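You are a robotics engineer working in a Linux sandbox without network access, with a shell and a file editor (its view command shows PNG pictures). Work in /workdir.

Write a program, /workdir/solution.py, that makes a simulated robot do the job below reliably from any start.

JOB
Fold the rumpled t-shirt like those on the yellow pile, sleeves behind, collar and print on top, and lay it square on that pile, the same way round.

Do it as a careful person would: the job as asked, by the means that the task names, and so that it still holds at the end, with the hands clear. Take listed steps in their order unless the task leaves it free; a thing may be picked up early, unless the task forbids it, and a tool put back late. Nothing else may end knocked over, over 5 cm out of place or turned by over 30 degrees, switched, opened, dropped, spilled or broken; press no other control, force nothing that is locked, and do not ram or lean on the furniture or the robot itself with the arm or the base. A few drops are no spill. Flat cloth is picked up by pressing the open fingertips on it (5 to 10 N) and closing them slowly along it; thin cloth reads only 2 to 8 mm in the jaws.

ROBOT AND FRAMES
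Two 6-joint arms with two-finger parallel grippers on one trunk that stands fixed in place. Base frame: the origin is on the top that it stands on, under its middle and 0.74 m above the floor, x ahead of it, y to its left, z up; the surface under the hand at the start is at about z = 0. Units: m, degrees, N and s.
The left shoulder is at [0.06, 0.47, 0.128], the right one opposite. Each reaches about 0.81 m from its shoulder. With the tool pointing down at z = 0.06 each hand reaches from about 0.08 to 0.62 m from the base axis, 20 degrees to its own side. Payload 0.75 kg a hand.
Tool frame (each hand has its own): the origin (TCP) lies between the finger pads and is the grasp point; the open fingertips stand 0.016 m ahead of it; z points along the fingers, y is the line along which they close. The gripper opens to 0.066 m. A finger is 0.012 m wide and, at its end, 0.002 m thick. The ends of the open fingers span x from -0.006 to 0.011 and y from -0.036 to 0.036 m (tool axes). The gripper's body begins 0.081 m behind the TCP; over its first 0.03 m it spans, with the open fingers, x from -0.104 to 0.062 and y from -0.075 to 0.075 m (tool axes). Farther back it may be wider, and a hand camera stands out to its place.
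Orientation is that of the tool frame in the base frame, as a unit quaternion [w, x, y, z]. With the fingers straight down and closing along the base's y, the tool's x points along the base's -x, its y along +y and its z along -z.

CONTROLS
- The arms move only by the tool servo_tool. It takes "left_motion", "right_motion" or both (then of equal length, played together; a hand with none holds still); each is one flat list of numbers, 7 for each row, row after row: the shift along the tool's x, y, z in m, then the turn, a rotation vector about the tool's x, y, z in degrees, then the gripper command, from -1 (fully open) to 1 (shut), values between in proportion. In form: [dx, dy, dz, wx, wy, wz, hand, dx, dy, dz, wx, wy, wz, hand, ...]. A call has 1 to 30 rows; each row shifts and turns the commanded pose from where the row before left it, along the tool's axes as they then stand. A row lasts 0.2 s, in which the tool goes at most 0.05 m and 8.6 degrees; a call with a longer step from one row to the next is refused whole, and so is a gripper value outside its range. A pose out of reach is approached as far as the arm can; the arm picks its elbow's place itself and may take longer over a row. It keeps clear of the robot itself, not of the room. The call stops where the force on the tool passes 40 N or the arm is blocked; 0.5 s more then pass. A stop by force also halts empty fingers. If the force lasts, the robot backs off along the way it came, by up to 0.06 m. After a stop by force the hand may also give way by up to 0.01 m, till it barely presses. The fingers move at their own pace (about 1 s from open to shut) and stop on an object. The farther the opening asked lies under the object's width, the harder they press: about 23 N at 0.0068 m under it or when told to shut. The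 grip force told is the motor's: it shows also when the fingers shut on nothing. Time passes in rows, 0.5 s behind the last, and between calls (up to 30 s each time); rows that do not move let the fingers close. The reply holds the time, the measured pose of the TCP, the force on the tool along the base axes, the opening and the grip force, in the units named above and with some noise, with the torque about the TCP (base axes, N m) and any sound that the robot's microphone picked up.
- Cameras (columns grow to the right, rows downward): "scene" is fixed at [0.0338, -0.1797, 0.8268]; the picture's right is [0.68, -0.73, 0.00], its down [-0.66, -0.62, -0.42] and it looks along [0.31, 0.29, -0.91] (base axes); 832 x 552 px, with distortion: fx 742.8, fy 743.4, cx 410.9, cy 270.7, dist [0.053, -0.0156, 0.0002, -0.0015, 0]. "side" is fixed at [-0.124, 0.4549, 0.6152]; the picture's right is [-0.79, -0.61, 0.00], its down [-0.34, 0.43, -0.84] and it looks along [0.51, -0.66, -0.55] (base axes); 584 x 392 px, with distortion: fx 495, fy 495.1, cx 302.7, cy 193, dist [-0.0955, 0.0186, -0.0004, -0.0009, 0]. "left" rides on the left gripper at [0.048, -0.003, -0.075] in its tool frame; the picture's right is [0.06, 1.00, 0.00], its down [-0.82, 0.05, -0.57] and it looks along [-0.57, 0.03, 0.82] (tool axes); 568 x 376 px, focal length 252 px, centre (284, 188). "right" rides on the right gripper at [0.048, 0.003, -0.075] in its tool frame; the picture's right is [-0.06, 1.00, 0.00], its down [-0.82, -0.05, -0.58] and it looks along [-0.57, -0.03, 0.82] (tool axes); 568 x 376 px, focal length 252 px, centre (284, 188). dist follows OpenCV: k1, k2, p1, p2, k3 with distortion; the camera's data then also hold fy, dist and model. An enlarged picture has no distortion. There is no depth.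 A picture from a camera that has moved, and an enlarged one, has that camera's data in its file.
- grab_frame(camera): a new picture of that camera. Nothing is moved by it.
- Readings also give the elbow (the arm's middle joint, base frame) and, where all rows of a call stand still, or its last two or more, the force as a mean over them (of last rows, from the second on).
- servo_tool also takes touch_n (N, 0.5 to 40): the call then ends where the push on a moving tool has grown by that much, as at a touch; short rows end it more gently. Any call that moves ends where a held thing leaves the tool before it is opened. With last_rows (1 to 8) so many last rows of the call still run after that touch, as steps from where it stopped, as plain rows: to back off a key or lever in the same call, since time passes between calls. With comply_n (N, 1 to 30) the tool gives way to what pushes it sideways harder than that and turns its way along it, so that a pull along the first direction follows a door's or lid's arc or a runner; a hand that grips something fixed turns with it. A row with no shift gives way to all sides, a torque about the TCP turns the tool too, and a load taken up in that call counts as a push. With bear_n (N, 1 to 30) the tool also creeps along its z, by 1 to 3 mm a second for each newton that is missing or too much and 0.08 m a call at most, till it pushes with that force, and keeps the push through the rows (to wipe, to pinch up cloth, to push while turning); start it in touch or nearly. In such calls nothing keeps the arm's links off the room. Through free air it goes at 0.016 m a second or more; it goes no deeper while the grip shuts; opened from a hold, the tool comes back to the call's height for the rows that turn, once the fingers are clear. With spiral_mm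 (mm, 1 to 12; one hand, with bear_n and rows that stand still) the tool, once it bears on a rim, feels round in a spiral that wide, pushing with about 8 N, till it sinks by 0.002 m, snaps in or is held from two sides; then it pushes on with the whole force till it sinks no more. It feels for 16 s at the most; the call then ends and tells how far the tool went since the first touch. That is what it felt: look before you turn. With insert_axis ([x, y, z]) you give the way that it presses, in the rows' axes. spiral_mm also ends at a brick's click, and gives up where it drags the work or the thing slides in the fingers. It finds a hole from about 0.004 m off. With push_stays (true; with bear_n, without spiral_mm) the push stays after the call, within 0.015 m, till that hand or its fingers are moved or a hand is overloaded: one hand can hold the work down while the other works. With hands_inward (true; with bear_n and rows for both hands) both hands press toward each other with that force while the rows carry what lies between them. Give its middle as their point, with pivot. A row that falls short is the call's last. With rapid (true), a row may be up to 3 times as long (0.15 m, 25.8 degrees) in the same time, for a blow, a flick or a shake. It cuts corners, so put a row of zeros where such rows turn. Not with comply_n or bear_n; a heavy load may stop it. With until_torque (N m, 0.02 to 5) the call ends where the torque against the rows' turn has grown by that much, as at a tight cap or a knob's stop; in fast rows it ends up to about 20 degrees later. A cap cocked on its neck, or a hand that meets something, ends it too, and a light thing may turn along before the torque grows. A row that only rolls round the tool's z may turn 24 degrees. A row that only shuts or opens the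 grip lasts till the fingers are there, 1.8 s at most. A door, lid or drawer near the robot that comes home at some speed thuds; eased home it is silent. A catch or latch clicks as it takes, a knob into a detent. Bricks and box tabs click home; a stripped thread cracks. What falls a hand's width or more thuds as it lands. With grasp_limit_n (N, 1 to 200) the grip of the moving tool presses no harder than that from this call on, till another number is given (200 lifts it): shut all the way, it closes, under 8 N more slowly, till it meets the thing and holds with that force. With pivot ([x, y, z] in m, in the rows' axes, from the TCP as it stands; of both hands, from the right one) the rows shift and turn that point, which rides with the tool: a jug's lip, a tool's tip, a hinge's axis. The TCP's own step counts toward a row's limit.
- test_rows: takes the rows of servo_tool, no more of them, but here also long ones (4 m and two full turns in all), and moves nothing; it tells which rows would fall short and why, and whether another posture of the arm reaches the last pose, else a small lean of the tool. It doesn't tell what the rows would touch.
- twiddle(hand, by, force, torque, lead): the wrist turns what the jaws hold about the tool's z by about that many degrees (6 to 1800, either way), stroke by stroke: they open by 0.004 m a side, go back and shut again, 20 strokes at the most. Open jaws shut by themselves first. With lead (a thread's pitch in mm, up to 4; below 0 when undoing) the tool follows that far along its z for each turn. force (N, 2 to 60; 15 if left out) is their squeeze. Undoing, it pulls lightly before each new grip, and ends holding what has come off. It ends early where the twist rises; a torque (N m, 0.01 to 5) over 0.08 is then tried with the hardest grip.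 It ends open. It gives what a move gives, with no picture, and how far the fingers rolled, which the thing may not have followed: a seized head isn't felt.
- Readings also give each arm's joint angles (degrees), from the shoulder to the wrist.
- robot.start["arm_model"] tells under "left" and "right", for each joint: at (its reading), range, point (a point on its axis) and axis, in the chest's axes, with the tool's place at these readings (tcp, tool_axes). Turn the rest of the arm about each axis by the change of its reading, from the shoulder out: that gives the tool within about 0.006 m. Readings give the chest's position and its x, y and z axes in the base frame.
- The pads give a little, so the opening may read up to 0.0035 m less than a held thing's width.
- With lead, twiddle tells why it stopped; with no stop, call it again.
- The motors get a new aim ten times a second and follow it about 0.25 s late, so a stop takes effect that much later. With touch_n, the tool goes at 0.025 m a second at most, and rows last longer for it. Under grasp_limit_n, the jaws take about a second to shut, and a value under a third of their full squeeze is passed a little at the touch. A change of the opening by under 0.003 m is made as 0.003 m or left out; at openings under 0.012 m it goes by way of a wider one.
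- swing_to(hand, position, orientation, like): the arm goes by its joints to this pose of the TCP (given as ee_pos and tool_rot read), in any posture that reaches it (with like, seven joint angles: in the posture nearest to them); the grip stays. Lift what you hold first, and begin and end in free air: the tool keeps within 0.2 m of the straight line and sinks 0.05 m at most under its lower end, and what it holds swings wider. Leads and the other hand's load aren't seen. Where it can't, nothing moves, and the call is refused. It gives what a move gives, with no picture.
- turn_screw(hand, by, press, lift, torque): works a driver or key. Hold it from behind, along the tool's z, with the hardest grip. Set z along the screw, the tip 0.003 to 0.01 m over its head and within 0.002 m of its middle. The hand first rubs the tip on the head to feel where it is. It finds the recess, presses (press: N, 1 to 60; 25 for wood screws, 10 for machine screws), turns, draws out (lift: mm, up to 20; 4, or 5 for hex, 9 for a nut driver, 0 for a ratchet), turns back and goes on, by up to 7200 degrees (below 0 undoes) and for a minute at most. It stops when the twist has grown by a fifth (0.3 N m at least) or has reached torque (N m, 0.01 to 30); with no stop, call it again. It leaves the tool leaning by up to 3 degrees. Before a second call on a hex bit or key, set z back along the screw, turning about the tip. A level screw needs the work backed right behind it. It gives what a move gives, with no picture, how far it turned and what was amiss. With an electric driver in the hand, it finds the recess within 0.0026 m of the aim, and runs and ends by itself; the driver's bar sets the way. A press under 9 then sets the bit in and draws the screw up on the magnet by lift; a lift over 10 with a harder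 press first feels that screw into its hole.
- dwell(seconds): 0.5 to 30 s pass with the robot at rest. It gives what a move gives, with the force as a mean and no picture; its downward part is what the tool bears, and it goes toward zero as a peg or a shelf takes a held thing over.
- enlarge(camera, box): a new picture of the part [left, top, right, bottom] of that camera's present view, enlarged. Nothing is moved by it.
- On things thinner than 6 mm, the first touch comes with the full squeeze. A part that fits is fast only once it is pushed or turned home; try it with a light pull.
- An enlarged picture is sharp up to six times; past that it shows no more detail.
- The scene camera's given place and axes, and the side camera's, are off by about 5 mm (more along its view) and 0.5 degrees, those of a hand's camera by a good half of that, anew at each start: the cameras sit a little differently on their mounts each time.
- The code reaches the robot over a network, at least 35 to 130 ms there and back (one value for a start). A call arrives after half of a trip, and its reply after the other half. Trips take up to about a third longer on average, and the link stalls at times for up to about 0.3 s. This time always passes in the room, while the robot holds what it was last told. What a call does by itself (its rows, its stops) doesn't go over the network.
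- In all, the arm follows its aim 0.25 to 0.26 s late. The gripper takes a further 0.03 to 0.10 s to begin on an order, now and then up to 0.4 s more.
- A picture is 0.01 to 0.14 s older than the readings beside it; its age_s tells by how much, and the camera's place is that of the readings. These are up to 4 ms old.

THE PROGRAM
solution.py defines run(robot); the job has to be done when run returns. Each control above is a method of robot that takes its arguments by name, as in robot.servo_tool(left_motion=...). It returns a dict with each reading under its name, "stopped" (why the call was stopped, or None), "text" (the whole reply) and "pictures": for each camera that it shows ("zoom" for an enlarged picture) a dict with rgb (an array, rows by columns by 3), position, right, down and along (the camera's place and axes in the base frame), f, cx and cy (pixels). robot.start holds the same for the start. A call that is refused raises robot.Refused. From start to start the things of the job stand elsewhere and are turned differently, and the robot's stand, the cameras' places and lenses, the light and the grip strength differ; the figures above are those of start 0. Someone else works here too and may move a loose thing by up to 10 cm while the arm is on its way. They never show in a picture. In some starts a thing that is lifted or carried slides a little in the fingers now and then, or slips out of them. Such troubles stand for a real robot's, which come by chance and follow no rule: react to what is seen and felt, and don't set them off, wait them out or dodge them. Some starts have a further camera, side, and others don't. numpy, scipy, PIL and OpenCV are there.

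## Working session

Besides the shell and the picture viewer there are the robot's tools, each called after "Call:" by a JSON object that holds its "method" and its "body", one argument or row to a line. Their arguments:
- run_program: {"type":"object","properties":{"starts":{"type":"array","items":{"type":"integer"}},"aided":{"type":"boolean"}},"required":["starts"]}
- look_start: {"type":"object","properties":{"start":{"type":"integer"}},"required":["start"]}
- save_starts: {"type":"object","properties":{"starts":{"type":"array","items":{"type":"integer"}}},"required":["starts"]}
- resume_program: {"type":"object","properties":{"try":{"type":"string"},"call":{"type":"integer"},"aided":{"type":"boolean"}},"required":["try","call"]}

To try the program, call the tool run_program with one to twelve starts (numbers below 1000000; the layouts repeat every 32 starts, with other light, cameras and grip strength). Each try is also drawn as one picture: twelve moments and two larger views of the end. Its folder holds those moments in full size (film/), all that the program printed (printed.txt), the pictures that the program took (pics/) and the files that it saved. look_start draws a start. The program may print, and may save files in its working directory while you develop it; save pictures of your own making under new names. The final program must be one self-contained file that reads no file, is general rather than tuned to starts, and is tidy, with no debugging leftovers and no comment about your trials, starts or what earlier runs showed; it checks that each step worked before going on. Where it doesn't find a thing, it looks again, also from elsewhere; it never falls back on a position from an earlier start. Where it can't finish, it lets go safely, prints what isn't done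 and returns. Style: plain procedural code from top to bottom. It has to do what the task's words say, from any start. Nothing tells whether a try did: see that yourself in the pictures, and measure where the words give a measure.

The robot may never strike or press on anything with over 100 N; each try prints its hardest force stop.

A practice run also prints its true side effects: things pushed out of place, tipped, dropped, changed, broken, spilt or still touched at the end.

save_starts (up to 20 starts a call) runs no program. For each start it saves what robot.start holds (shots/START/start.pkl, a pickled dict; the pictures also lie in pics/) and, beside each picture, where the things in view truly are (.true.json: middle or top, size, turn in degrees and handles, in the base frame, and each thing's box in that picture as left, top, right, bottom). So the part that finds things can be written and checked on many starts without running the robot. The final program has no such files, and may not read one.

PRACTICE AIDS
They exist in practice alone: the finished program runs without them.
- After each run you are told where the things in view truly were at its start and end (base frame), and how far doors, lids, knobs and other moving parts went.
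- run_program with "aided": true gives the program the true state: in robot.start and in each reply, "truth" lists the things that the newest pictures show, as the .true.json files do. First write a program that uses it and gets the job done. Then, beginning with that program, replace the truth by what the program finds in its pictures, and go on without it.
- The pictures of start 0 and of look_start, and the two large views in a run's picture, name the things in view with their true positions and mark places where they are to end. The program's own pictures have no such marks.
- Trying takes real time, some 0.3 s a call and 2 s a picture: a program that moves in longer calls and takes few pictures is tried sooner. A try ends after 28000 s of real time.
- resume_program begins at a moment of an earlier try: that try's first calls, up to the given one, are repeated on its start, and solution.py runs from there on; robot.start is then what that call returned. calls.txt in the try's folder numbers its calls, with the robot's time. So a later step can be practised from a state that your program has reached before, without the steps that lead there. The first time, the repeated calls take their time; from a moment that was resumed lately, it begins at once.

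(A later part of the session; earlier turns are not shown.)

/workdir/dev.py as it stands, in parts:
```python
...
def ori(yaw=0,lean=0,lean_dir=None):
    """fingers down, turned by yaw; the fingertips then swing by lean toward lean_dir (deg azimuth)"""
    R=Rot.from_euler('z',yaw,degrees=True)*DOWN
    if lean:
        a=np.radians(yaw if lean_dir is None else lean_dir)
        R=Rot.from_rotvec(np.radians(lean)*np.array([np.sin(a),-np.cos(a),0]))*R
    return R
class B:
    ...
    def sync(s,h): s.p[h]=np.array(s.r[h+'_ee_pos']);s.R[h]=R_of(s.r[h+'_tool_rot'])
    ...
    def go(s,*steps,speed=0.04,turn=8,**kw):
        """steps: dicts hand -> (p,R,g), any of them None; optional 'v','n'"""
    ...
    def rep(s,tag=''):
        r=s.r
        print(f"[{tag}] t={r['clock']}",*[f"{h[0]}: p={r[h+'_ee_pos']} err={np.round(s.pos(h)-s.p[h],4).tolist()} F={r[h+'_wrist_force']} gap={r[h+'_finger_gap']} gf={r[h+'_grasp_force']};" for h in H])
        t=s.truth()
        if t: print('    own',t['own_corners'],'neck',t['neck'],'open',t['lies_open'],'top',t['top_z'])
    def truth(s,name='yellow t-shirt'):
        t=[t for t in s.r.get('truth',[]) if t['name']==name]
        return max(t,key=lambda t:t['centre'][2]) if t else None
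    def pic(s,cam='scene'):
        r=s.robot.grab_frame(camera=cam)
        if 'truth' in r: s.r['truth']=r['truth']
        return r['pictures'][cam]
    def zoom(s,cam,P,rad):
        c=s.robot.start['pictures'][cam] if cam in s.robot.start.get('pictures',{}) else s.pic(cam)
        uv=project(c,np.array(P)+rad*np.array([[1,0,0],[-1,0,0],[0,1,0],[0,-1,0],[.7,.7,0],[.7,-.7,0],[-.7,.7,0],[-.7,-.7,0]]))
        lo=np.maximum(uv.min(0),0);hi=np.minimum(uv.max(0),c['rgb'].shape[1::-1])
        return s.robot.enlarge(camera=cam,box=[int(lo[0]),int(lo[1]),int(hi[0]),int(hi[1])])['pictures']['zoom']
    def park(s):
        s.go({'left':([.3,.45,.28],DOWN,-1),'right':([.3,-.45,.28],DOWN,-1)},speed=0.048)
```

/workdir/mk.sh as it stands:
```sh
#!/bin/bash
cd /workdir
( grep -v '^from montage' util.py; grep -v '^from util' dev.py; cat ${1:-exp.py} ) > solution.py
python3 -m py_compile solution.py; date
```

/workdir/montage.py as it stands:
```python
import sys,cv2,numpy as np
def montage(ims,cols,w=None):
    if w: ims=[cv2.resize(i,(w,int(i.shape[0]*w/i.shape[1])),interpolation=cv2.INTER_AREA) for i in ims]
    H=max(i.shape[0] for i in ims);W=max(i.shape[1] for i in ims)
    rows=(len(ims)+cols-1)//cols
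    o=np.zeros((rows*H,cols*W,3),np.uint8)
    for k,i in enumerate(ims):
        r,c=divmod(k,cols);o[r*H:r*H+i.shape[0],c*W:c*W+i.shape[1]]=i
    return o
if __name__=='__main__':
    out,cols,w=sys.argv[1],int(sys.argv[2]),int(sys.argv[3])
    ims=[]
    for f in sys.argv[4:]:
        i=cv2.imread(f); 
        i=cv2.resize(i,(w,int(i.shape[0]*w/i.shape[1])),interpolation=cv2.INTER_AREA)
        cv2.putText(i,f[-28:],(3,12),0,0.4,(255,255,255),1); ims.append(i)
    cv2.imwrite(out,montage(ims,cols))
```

View /workdir/v/a.png

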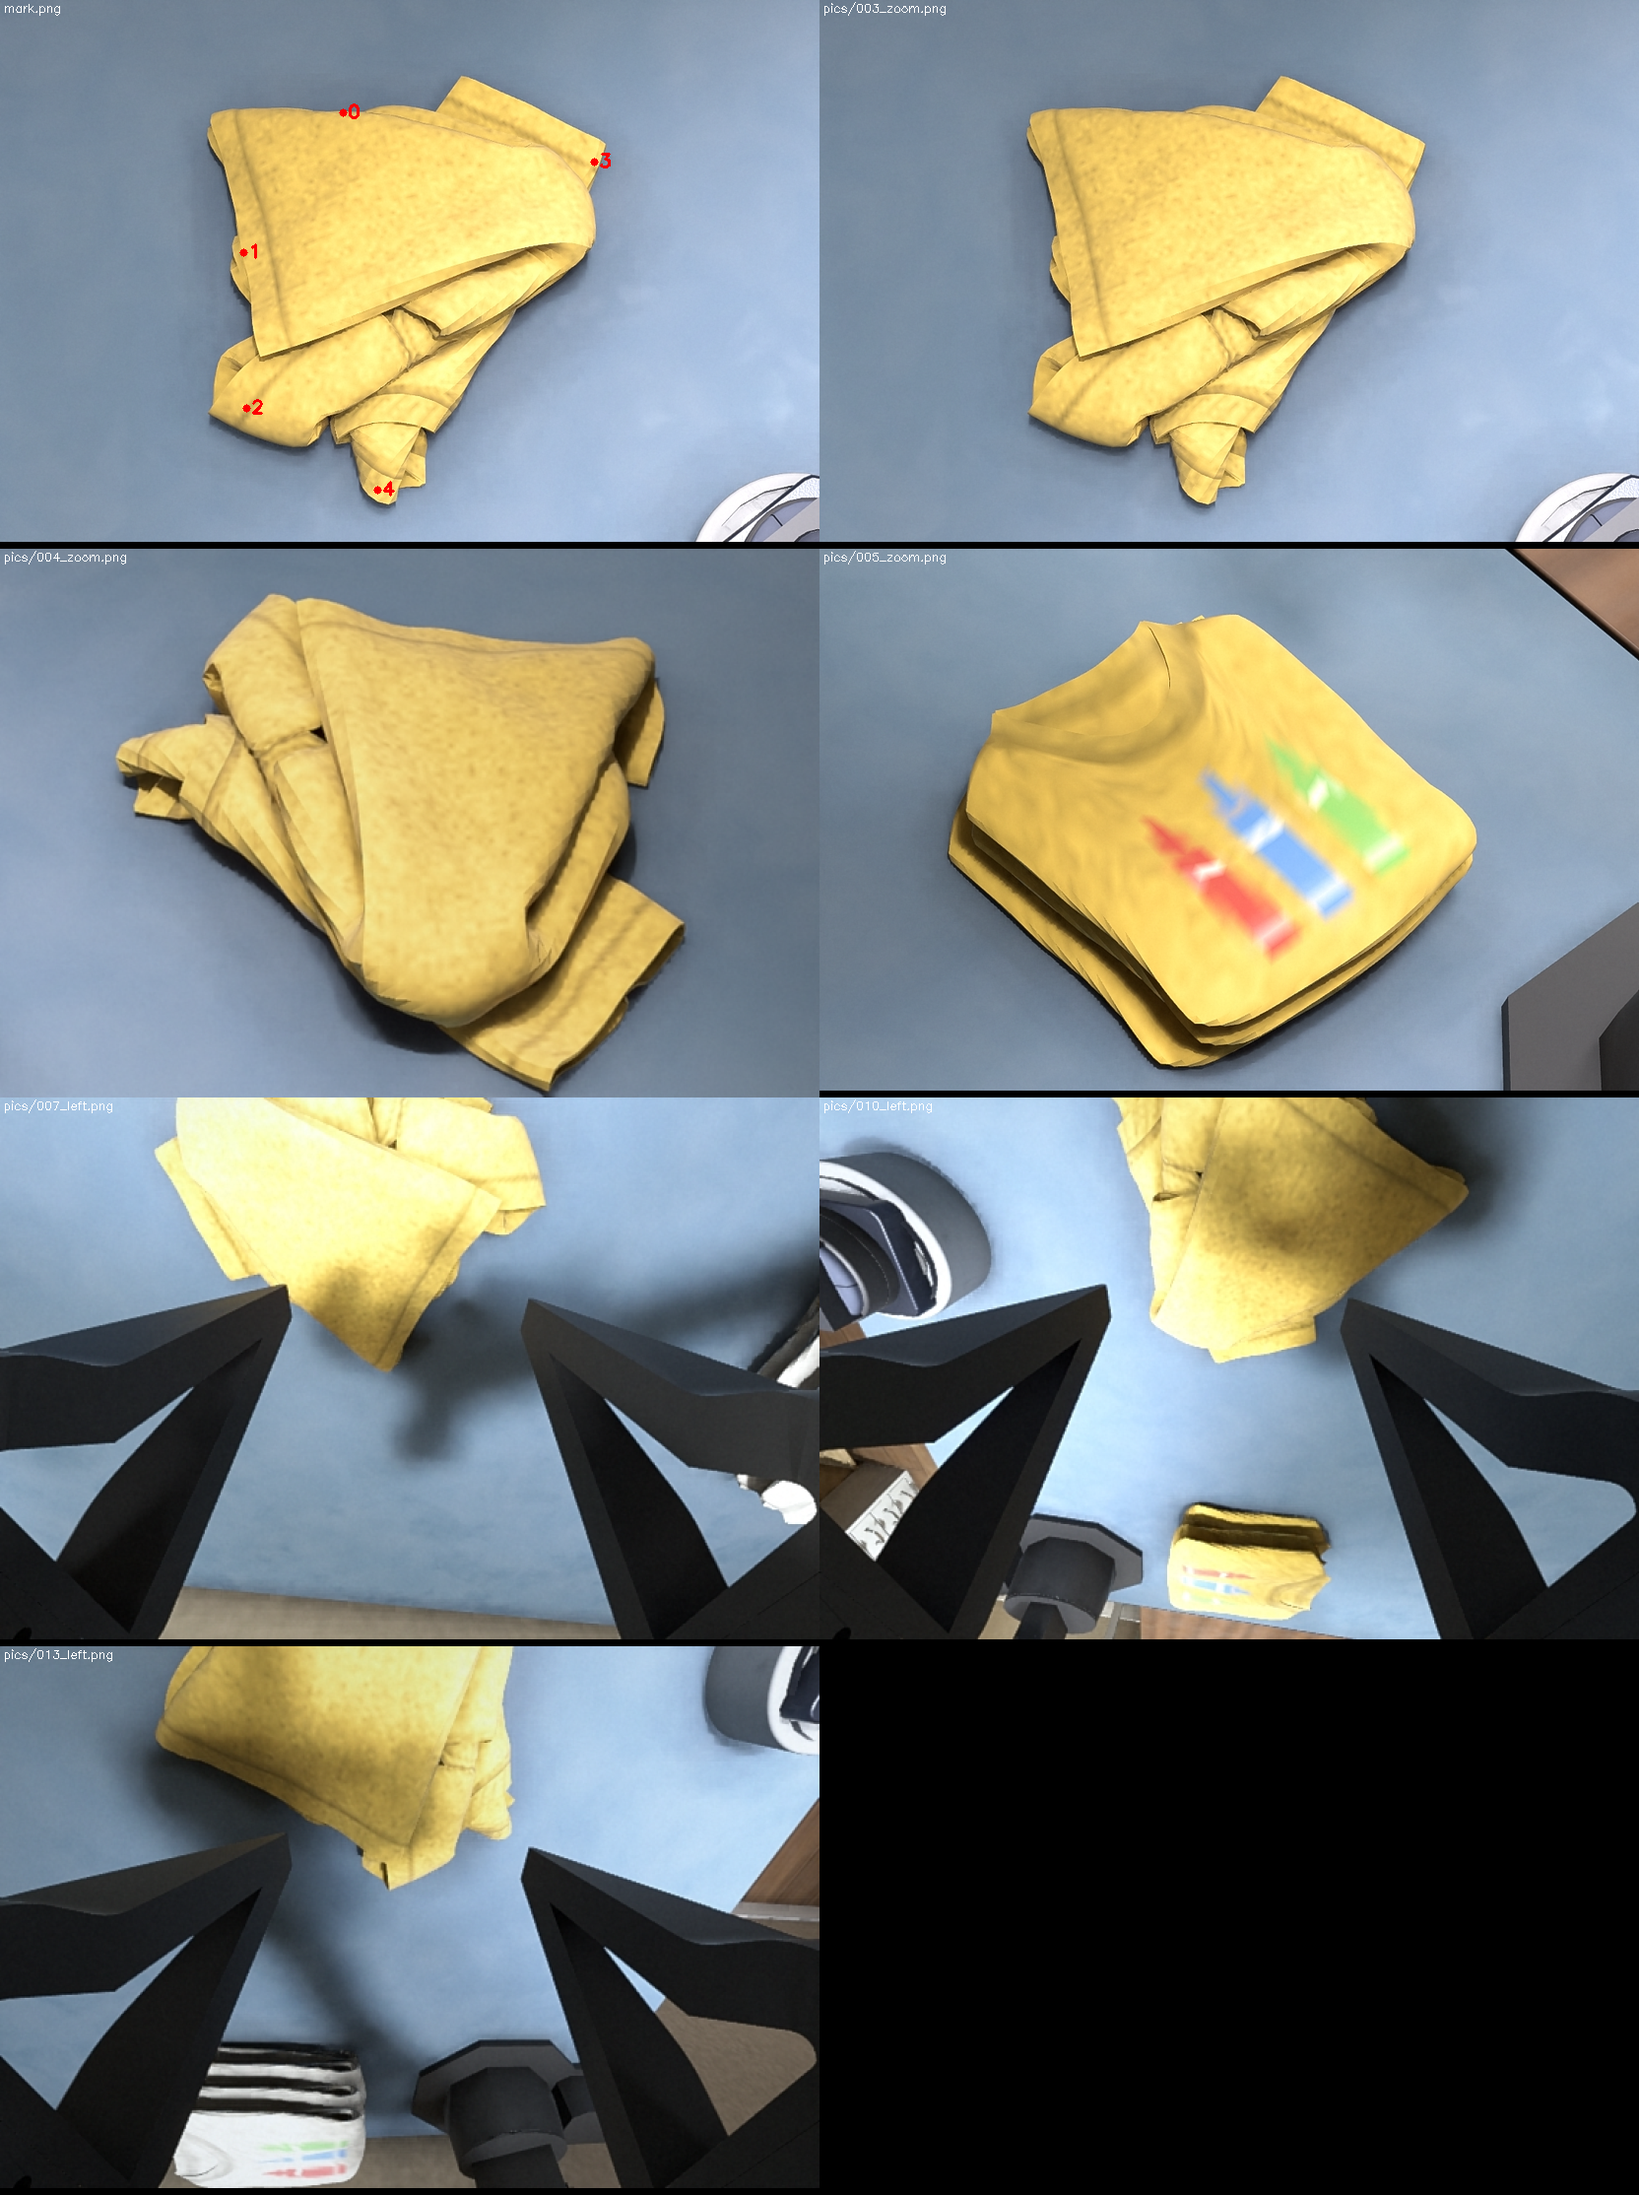

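```bash
cd /workdir; cat > exp.py <<'E'
def pinch(b,tg,press=6,g0=-1,n=8):
    b.go({h:([*p[:2],0.09],R,g0) for h,(p,R) in tg.items()}); b.rep('above')
    b.go({h:([*p[:2],p[2]+0.02],) for h,(p,R) in tg.items()},speed=0.025); b.rep('low')
    for h in tg:
        b.go({h:(),'n':4},bear_n=press); b.rep('bear'); print(b.r['text'][:200])
        b.pic(h)
        b.go({h:(None,None,1),'n':n,'ramp':1},{h:(),'n':2},bear_n=press); b.rep('shut')
        b.pic(h)
        b.sync(h)
def run(robot):
    b=B(robot); t=b.truth(); b.rep()
    o=np.array(t['own_corners']);c=np.array(t['centre'])
    pinch(b,{'left':(o[2]+[0,-0.005,0],ori(0)),'right':(o[3]+[0.015,0.005,0],ori(20))})
    b.go({h:(b.p[h]+[0,0,0.1],) for h in H},speed=0.025);b.rep('lift');b.pic()
    b.go({'left':([.3,.15,.3],ori(0)),'right':([.3,-.1,.3],ori(0))},speed=0.025);b.rep('lift');b.pic();b.pic('side')
    b.go({'left':([.3,.21,.42],ori(0,35,-90)),'right':([.3,-.16,.42],ori(0,35,90))},speed=0.025);b.rep('lift');b.pic();b.pic('side')
    b.go({'left':([.3,.24,.42],),'right':([.3,-.19,.42],)},speed=0.025);b.rep('lift');b.pic();b.pic('side')
E
./mk.sh
```

```text
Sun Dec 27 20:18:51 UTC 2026
```

Call:
{"method": "run_program", "body": {
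  "starts": [12],
  "aided": true
}}

```text
start 12: the program ran to its end; ended at 24 s after 21 calls; force stops 0; side effects: gift tee is still touched; picture: runs/007_start12/film.png
truly, at the start (base frame, m): yellow t-shirt middle [0.236, 0.052, 0.023], its own corners (two of the hem, then the upper outer ends) [[0.325, 0.034, 0.002], [0.285, 0.116, 0.015], [0.22, 0.155, 0.011], [0.227, -0.055, 0.001]], the middle of its top edge [0.151, 0.126, 0.015], 24% lying open; folded white t-shirt middle [0.323, 0.457, 0.071], turned -91.0 degrees; folded white t-shirt middle [0.323, 0.454, 0.05], turned -90.0 degrees; folded yellow t-shirt middle [0.303, -0.365, 0.051], turned -90.0 degrees; folded white t-shirt middle [0.322, 0.449, 0.03], turned -89.0 degrees; folded white t-shirt middle [0.327, 0.456, 0.01], turned -91.0 degrees; folded yellow t-shirt middle [0.303, -0.371, 0.03], turned -89.0 degrees; folded yellow t-shirt middle [0.308, -0.365, 0.01], turned -91.0 degrees
truly, at the end (base frame, m): yellow t-shirt middle [0.299, 0.028, 0.322], its own corners (two of the hem, then the upper outer ends) [[0.29, -0.12, 0.15], [0.306, 0.158, 0.142], [0.308, 0.239, 0.405], [0.273, -0.174, 0.393]], the middle of its top edge [0.263, 0.046, 0.336], 20% lying open; folded yellow t-shirt middle [0.303, -0.365, 0.051], turned -90.0 degrees; folded white t-shirt middle [0.323, 0.457, 0.071], turned -91.0 degrees; folded yellow t-shirt middle [0.303, -0.371, 0.03], turned -89.0 degrees; folded white t-shirt middle [0.323, 0.454, 0.05], turned -90.0 degrees; folded yellow t-shirt middle [0.308, -0.365, 0.01], turned -91.0 degrees; folded white t-shirt middle [0.322, 0.449, 0.03], turned -89.0 degrees
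p 0.053
[bear] t=13.9 l: p=[0.2227, 0.1446, 0.0172] err=[0.0001, -0.0001, -0.0001] F=[-1.9, 3.9, 11.7] gap=0.0032 gf=33.2; r: p=[0.2454, -0.0468, 0.02] err=[0.0034, 0.0032, -0.001] F=[0.8, 2.8, 8.2] gap=0.0659 gf=0.1;
    own [[0.325, 0.034, 0.002], [0.288, 0.113, 0.014], [0.226, 0.158, 0.001], [0.225, -0.053, 0.001]] neck [0.155, 0.132, 0.011] open 0.23 top 0.053
clock: 13.9
left_ee_pos: [0.2227, 0.1446, 0.0172]
left_tool_rot: [0.008, -0.002, 1.0, -0.012]
left_wrist_force: [-1.9, 3.9, 11.7]
left_mean force: [-1.62, 3.99, 11.1]
left_wrist_torque: [-0.12, 0.2, 0
STOPPED stopped in row 7 (right hand): the held thing left the tool; the commanded pose is now the measured one
[shut] t=17.3 l: p=[0.2227, 0.1444, 0.0172] err=[0.0001, -0.0003, -0.0001] F=[1.8, -1.2, 3.3] gap=0.0032 gf=33.1; r: p=[0.2441, -0.0437, 0.0193] err=[0.0, 0.0, 0.0] F=[1.7, 4.0, 4.0] gap=0.0085 gf=0.1;
    own [[0.336, 0.026, 0.002], [0.293, 0.097, 0.014], [0.226, 0.157, 0.001], [0.23, -0.069, 0.001]] neck [0.156, 0.122, 0.019] open 0.24 top 0.049
[lift] t=18.7 l: p=[0.2211, 0.1477, 0.1048] err=[-0.0015, 0.003, -0.0125] F=[-1.4, -0.4, -9.0] gap=0.003 gf=33.3; r: p=[0.2425, -0.0456, 0.1041] err=[-0.0016, -0.0019, -0.0152] F=[-1.4, -0.8, -8.4] gap=0.003 gf=19.6;
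    own [[0.341, 0.017, 0.002], [0.291, 0.076, 0.005], [0.221, 0.159, 0.089], [0.237, -0.073, 0.08]] neck [0.154, 0.083, 0.011] open 0.23 top 0.106
[lift] t=20.9 l: p=[0.2958, 0.1488, 0.3011] err=[-0.0042, -0.0012, 0.0011] F=[-11.5, 10.4, -12.8] gap=0.0032 gf=32.6; r: p=[0.2968, -0.0988, 0.3007] err=[-0.0032, 0.0012, 0.0007] F=[-12.5, -14.0, -14.6] gap=0.0034 gf=20.7;
    own [[0.334, -0.103, 0.09], [0.316, -0.037, 0.117], [0.297, 0.16, 0.285], [0.266, -0.125, 0.281]] neck [0.266, 0.04, 0.138] open 0.19 top 0.303
[lift] t=22.8 l: p=[0.3051, 0.2095, 0.4155] err=[0.0051, -0.0005, -0.0045] F=[11.7, -8.0, 14.0] gap=0.0029 gf=33.1; r: p=[0.3034, -0.1596, 0.4142] err=[0.0034, 0.0004, -0.0058] F=[11.1, 10.2, 14.8] gap=0.0018 gf=15.0;
    own [[0.298, -0.121, 0.138], [0.318, 0.152, 0.125], [0.306, 0.21, 0.405], [0.273, -0.159, 0.384]] neck [0.236, 0.058, 0.307] open 0.27 top 0.423
[lift] t=23.9 l: p=[0.3066, 0.2388, 0.4152] err=[0.0066, -0.0012, -0.0048] F=[12.1, -8.6, 12.5] gap=0.0029 gf=32.8; r: p=[0.3038, -0.1882, 0.4162] err=[0.0038, 0.0018, -0.0038] F=[11.3, 10.6, 12.7] gap=0.0018 gf=15.8;
    own [[0.298, -0.121, 0.149], [0.312, 0.159, 0.142], [0.308, 0.238, 0.405], [0.274, -0.175, 0.391]] neck [0.254, 0.046, 0.34] open 0.21 top 0.424
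```

```bash
cd /workdir; cat > last.sh <<'E'
#!/bin/bash
# montage of the pictures taken in a run: last.sh [cols] [width] [glob] [run]
cd /workdir; d=${4:-$(ls -d runs/* | tail -1)}; cd $d/pics
python3 /workdir/montage.py /workdir/v/a.png ${1:-3} ${2:-600} $(ls ${3:-*}.png | grep -v '^000_')
E
chmod +x last.sh; ./last.sh
```

```text
(no output)
```

View /workdir/v/a.png

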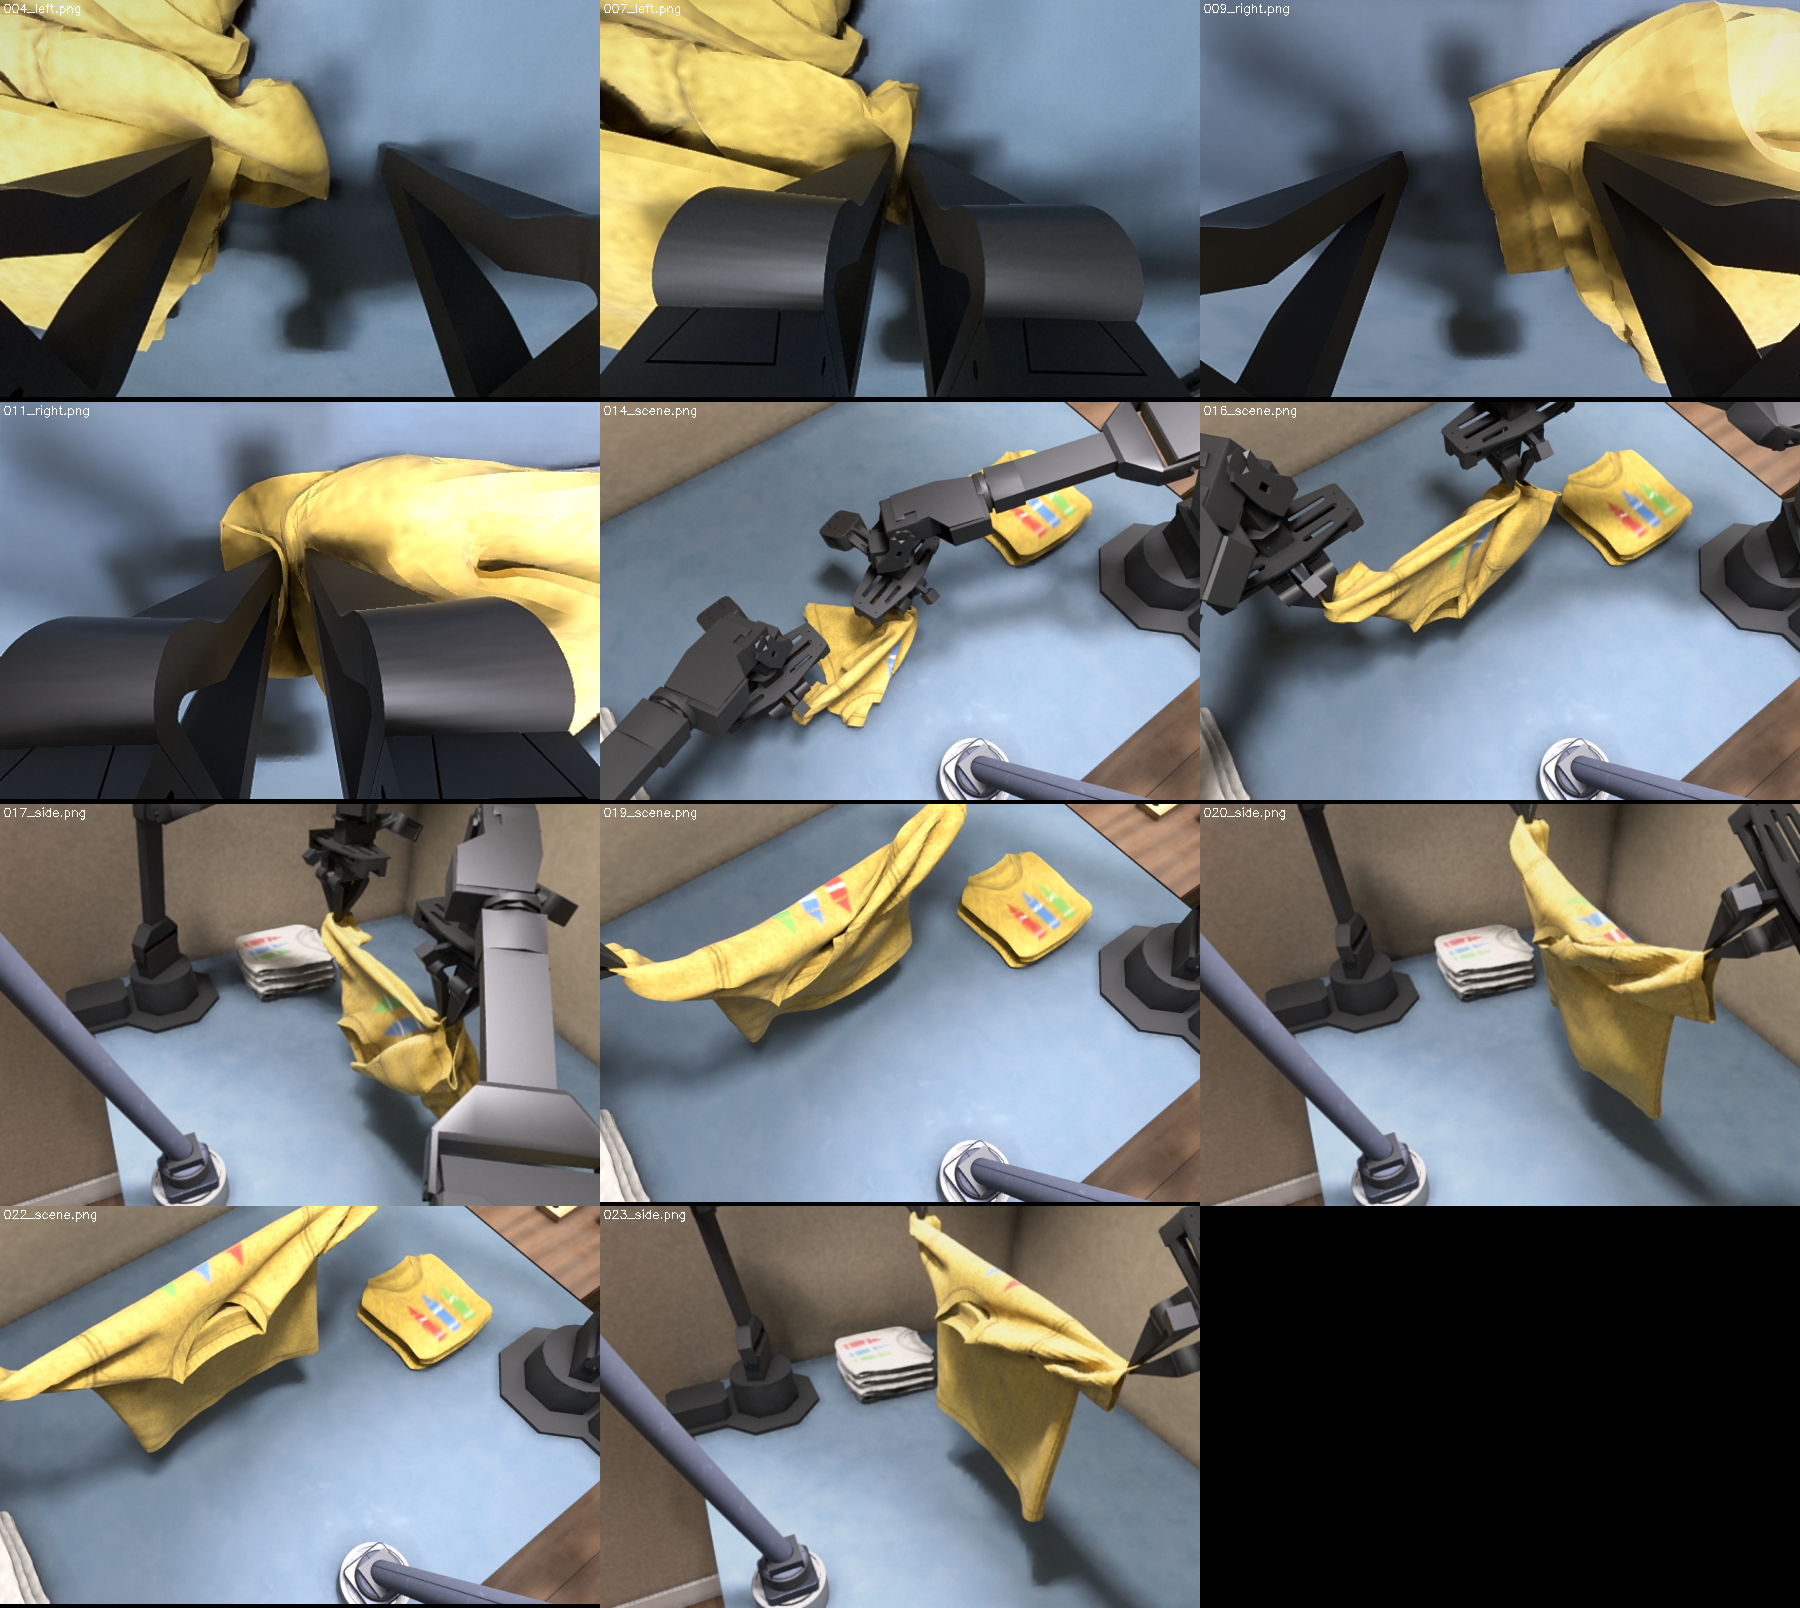

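```bash
cd /workdir; head -30 runs/007_start12/printed.txt | cut -c1-260; cat > exp.py <<'E'
def pinch(b,tg,press=6,g0=-0.5,n=6):
    b.go({h:([*p[:2],0.09],R,g0) for h,(p,R) in tg.items()}); b.rep('above')
    b.go({h:([*p[:2],0.022],) for h,(p,R) in tg.items()},speed=0.025); b.rep('low')
    b.go({**{h:() for h in tg},'n':3},{**{h:(None,None,1) for h in tg},'n':n,'ramp':1},{**{h:() for h in tg},'n':2},bear_n=press); b.rep('shut')
    for h in tg: b.sync(h); b.g[h]=1
def run(robot):
    T=time.time()
    b=B(robot); t=b.truth(); b.rep()
    o=np.array(t['own_corners']);c=np.array(t['centre'])
    d=o[2]-o[3]; a=np.degrees(np.arctan2(d[1],d[0]))-90
    Rz=Rot.from_euler('z',a,degrees=True)
    pinch(b,{'left':(o[2]+Rz.apply([0,0.0,0]),ori(a)),'right':(o[3]+Rz.apply([0.02,-0.003,0]),ori(a+20))})
    b.go({h:(b.p[h]+[0,0,0.1],) for h in H},speed=0.035);b.rep('lift');b.pic()
    y=0.07
    b.go({'left':([.25,y+.15,.3],ori(0)),'right':([.25,y-.15,.3],ori(0))},{'left':([.16,y+.22,.40],ori(0,25,-90)),'right':([.16,y-.22,.40],ori(0,25,90))},speed=0.035);b.rep('lift');b.pic();b.pic('side')
    b.go({'left':([.15,y+.22,.30],),'right':([.15,y-.22,.30],)},{'left':([.3,y+.22,.15],),'right':([.3,y-.22,.15],)},{'left':([.46,y+.22,.04],),'right':([.46,y-.22,.04],)},speed=0.035);b.rep('laid');b.pic()
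    b.go({'left':(None,None,-1),'right':(None,None,-1)},{h:(b.p[h]+[0,0,0.1],) for h in H})
    b.park();b.rep('end');b.pic();b.zoom('scene',b.truth()['centre'],.3)
    print('real',T,time.time(),time.time()-T)
E
./mk.sh
```

```text
[] t=0.0 l: p=[0.3163, 0.1595, 0.2291] err=[0.0, 0.0, 0.0] F=[0.1, -0.9, 0.2] gap=0.0659 gf=0.0; r: p=[0.2715, -0.1012, 0.2833] err=[0.0, 0.0, 0.0] F=[-0.5, 1.3, 0.1] gap=0.0659 gf=0.1;
    own [[0.325, 0.034, 0.002], [0.285, 0.116, 0.015], [0.22, 0.155, 0.011], [0.227, -0.055, 0.001]] neck [0.151, 0.126, 0.015] open 0.24 top 0.06
[above] t=2.0 l: p=[0.2223, 0.1468, 0.0887] err=[0.0023, -0.0032, -0.0013] F=[5.7, -9.6, 2.1] gap=0.0659 gf=0.1; r: p=[0.2458, -0.0472, 0.0978] err=[0.0038, 0.0028, 0.0078] F=[1.4, 2.6, 7.1] gap=0.0659 gf=0.1;
    own [[0.325, 0.034, 0.002], [0.285, 0.116, 0.015], [0.22, 0.155, 0.011], [0.227, -0.055, 0.001]] neck [0.151, 0.126, 0.015] open 0.24 top 0.06
[low] t=3.1 l: p=[0.2219, 0.1466, 0.0392] err=[0.0019, -0.0034, 0.0082] F=[1.9, -4.0, 6.0] gap=0.0659 gf=0.2; r: p=[0.2453, -0.048, 0.03] err=[0.0033, 0.002, 0.009] F=[1.9, 3.3, 6.3] gap=0.0659 gf=0.1;
    own [[0.325, 0.034, 0.002], [0.287, 0.114, 0.014], [0.222, 0.158, 0.004], [0.227, -0.055, 0.001]] neck [0.153, 0.127, 0.016] open 0.24 top 0.053
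[bear] t=4.5 l: p=[0.2224, 0.1463, 0.0289] err=[0.0024, -0.0037, -0.0021] F=[0.6, -2.8, 7.0] gap=0.0659 gf=0.1; r: p=[0.2453, -0.0482, 0.0292] err=[0.0033, 0.0018, 0.0082] F=[1.9, 0.9, 5.3] gap=0.0659 gf=0.1;
    own [[0.325, 0.034, 0.002], [0.288, 0.113, 0.011], [0.225, 0.159, 0.002], [0.227, -0.055, 0.001]] neck [0.154, 0.128, 0.016] open 0.24 top 0.051
clock: 4.5
left_ee_pos: [0.2224, 0.1463, 0.0289]
left_tool_rot: [0.008, 0.0, 1.0, -0.009]
left_wrist_force: [0.6, -2.8, 7.0]
left_mean force: [1.29, -2.61, 6.38]
left_wrist_torque: [0.22, 0.18, 0.01]

[shut] t=12.5 l: p=[0.2226, 0.1447, 0.0173] err=[0.0026, -0.0053, -0.0137] F=[-2.2, 3.9, 11.0] gap=0.0032 gf=32.7; r: p=[0.2446, -0.0489, 0.0269] err=[0.0026, 0.0011, 0.0059] F=[-0.6, -2.4, 3.0] gap=0.0659 gf=0.1;
    own [[0.325, 0.034, 0.002], [0.289, 0.113, 0.013], [0.226, 0.158, 0.001], [0.225, -0.053, 0.001]] neck [0.155, 0.132, 0.011] open 0.23 top 0.053
[bear] t=13.9 l: p=[0.2227, 0.1446, 0.0172] err=[0.0001, -0.0001, -0.0001] F=[-1.9, 3.9, 11.7] gap=0.0032 gf=33.2; r: p=[0.2454, -0.0468, 0.02] err=[0.0034, 0.0032, -0.001] F=[0.8, 2.8, 8.2] gap=0.0659 gf=0.1;
    own [[0.325, 0.034, 0.002], [0.288, 0.113, 0.014], [0.226, 0.158, 0.001], [0.225, -0.053, 0.001]] neck [0.155, 0.132, 0.011] open 0.23 top 0.053
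clock: 13.9
left_ee_pos: [0.2227, 0.1446, 0.0172]
left_tool_rot: [0.008, -0.002, 1.0, -0.012]
left_wrist_force: [-1.9, 3.9, 11.7]
left_mean force: [-1.62, 3.99, 11.1]
left_wrist_torque: [-0.12, 0.2, 0
STOPPED stopped in row 7 (right hand): the held thing left the tool; the commanded pose is now the measured one
[shut] t=17.3 l: p=[0.2227, 0.1444, 0.0172] err=[0.0001, -0.0003, -0.0001] F=[1.8, -1.2, 3.3] gap=0.0032 gf=33.1; r: p=[0.2441, -0.0437, 0.0193] err=[0.0, 0.0, 0.0] F=[1.7, 4.0, 4.0] gap=0.0085 gf=0.1;
    own [[0.336, 0.026, 0.002], [0.293, 0.097, 0.014], [0.226, 0.157, 0.001], [0.23, -0.069, 0.001]] neck [0.156, 0.122, 0.019] open 0.24 top 0.049
[lift] t=18.7 l: p=[0.2211, 0.1477, 0.1048] err=[-0.0015, 0.003, -0.0125] F=[-1.4, -0.4, -9.0] gap=0.003 gf=33.3; r: p=[0.2425, -0.0456, 0.1041] err=[-0.0016, -0.0019, -0.0152] F=[-1.4, -0.8, -8.4] gap=0.003 gf=19.6;
    own [[0.341, 0.017, 0.002], [0.291, 0.076, 0.005], [0.221, 0.159, 0.089], [0.237, -0.073, 0.08]] neck [0.154, 0.083, 0.011] open 0.23 top 0.106
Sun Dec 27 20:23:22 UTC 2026
```

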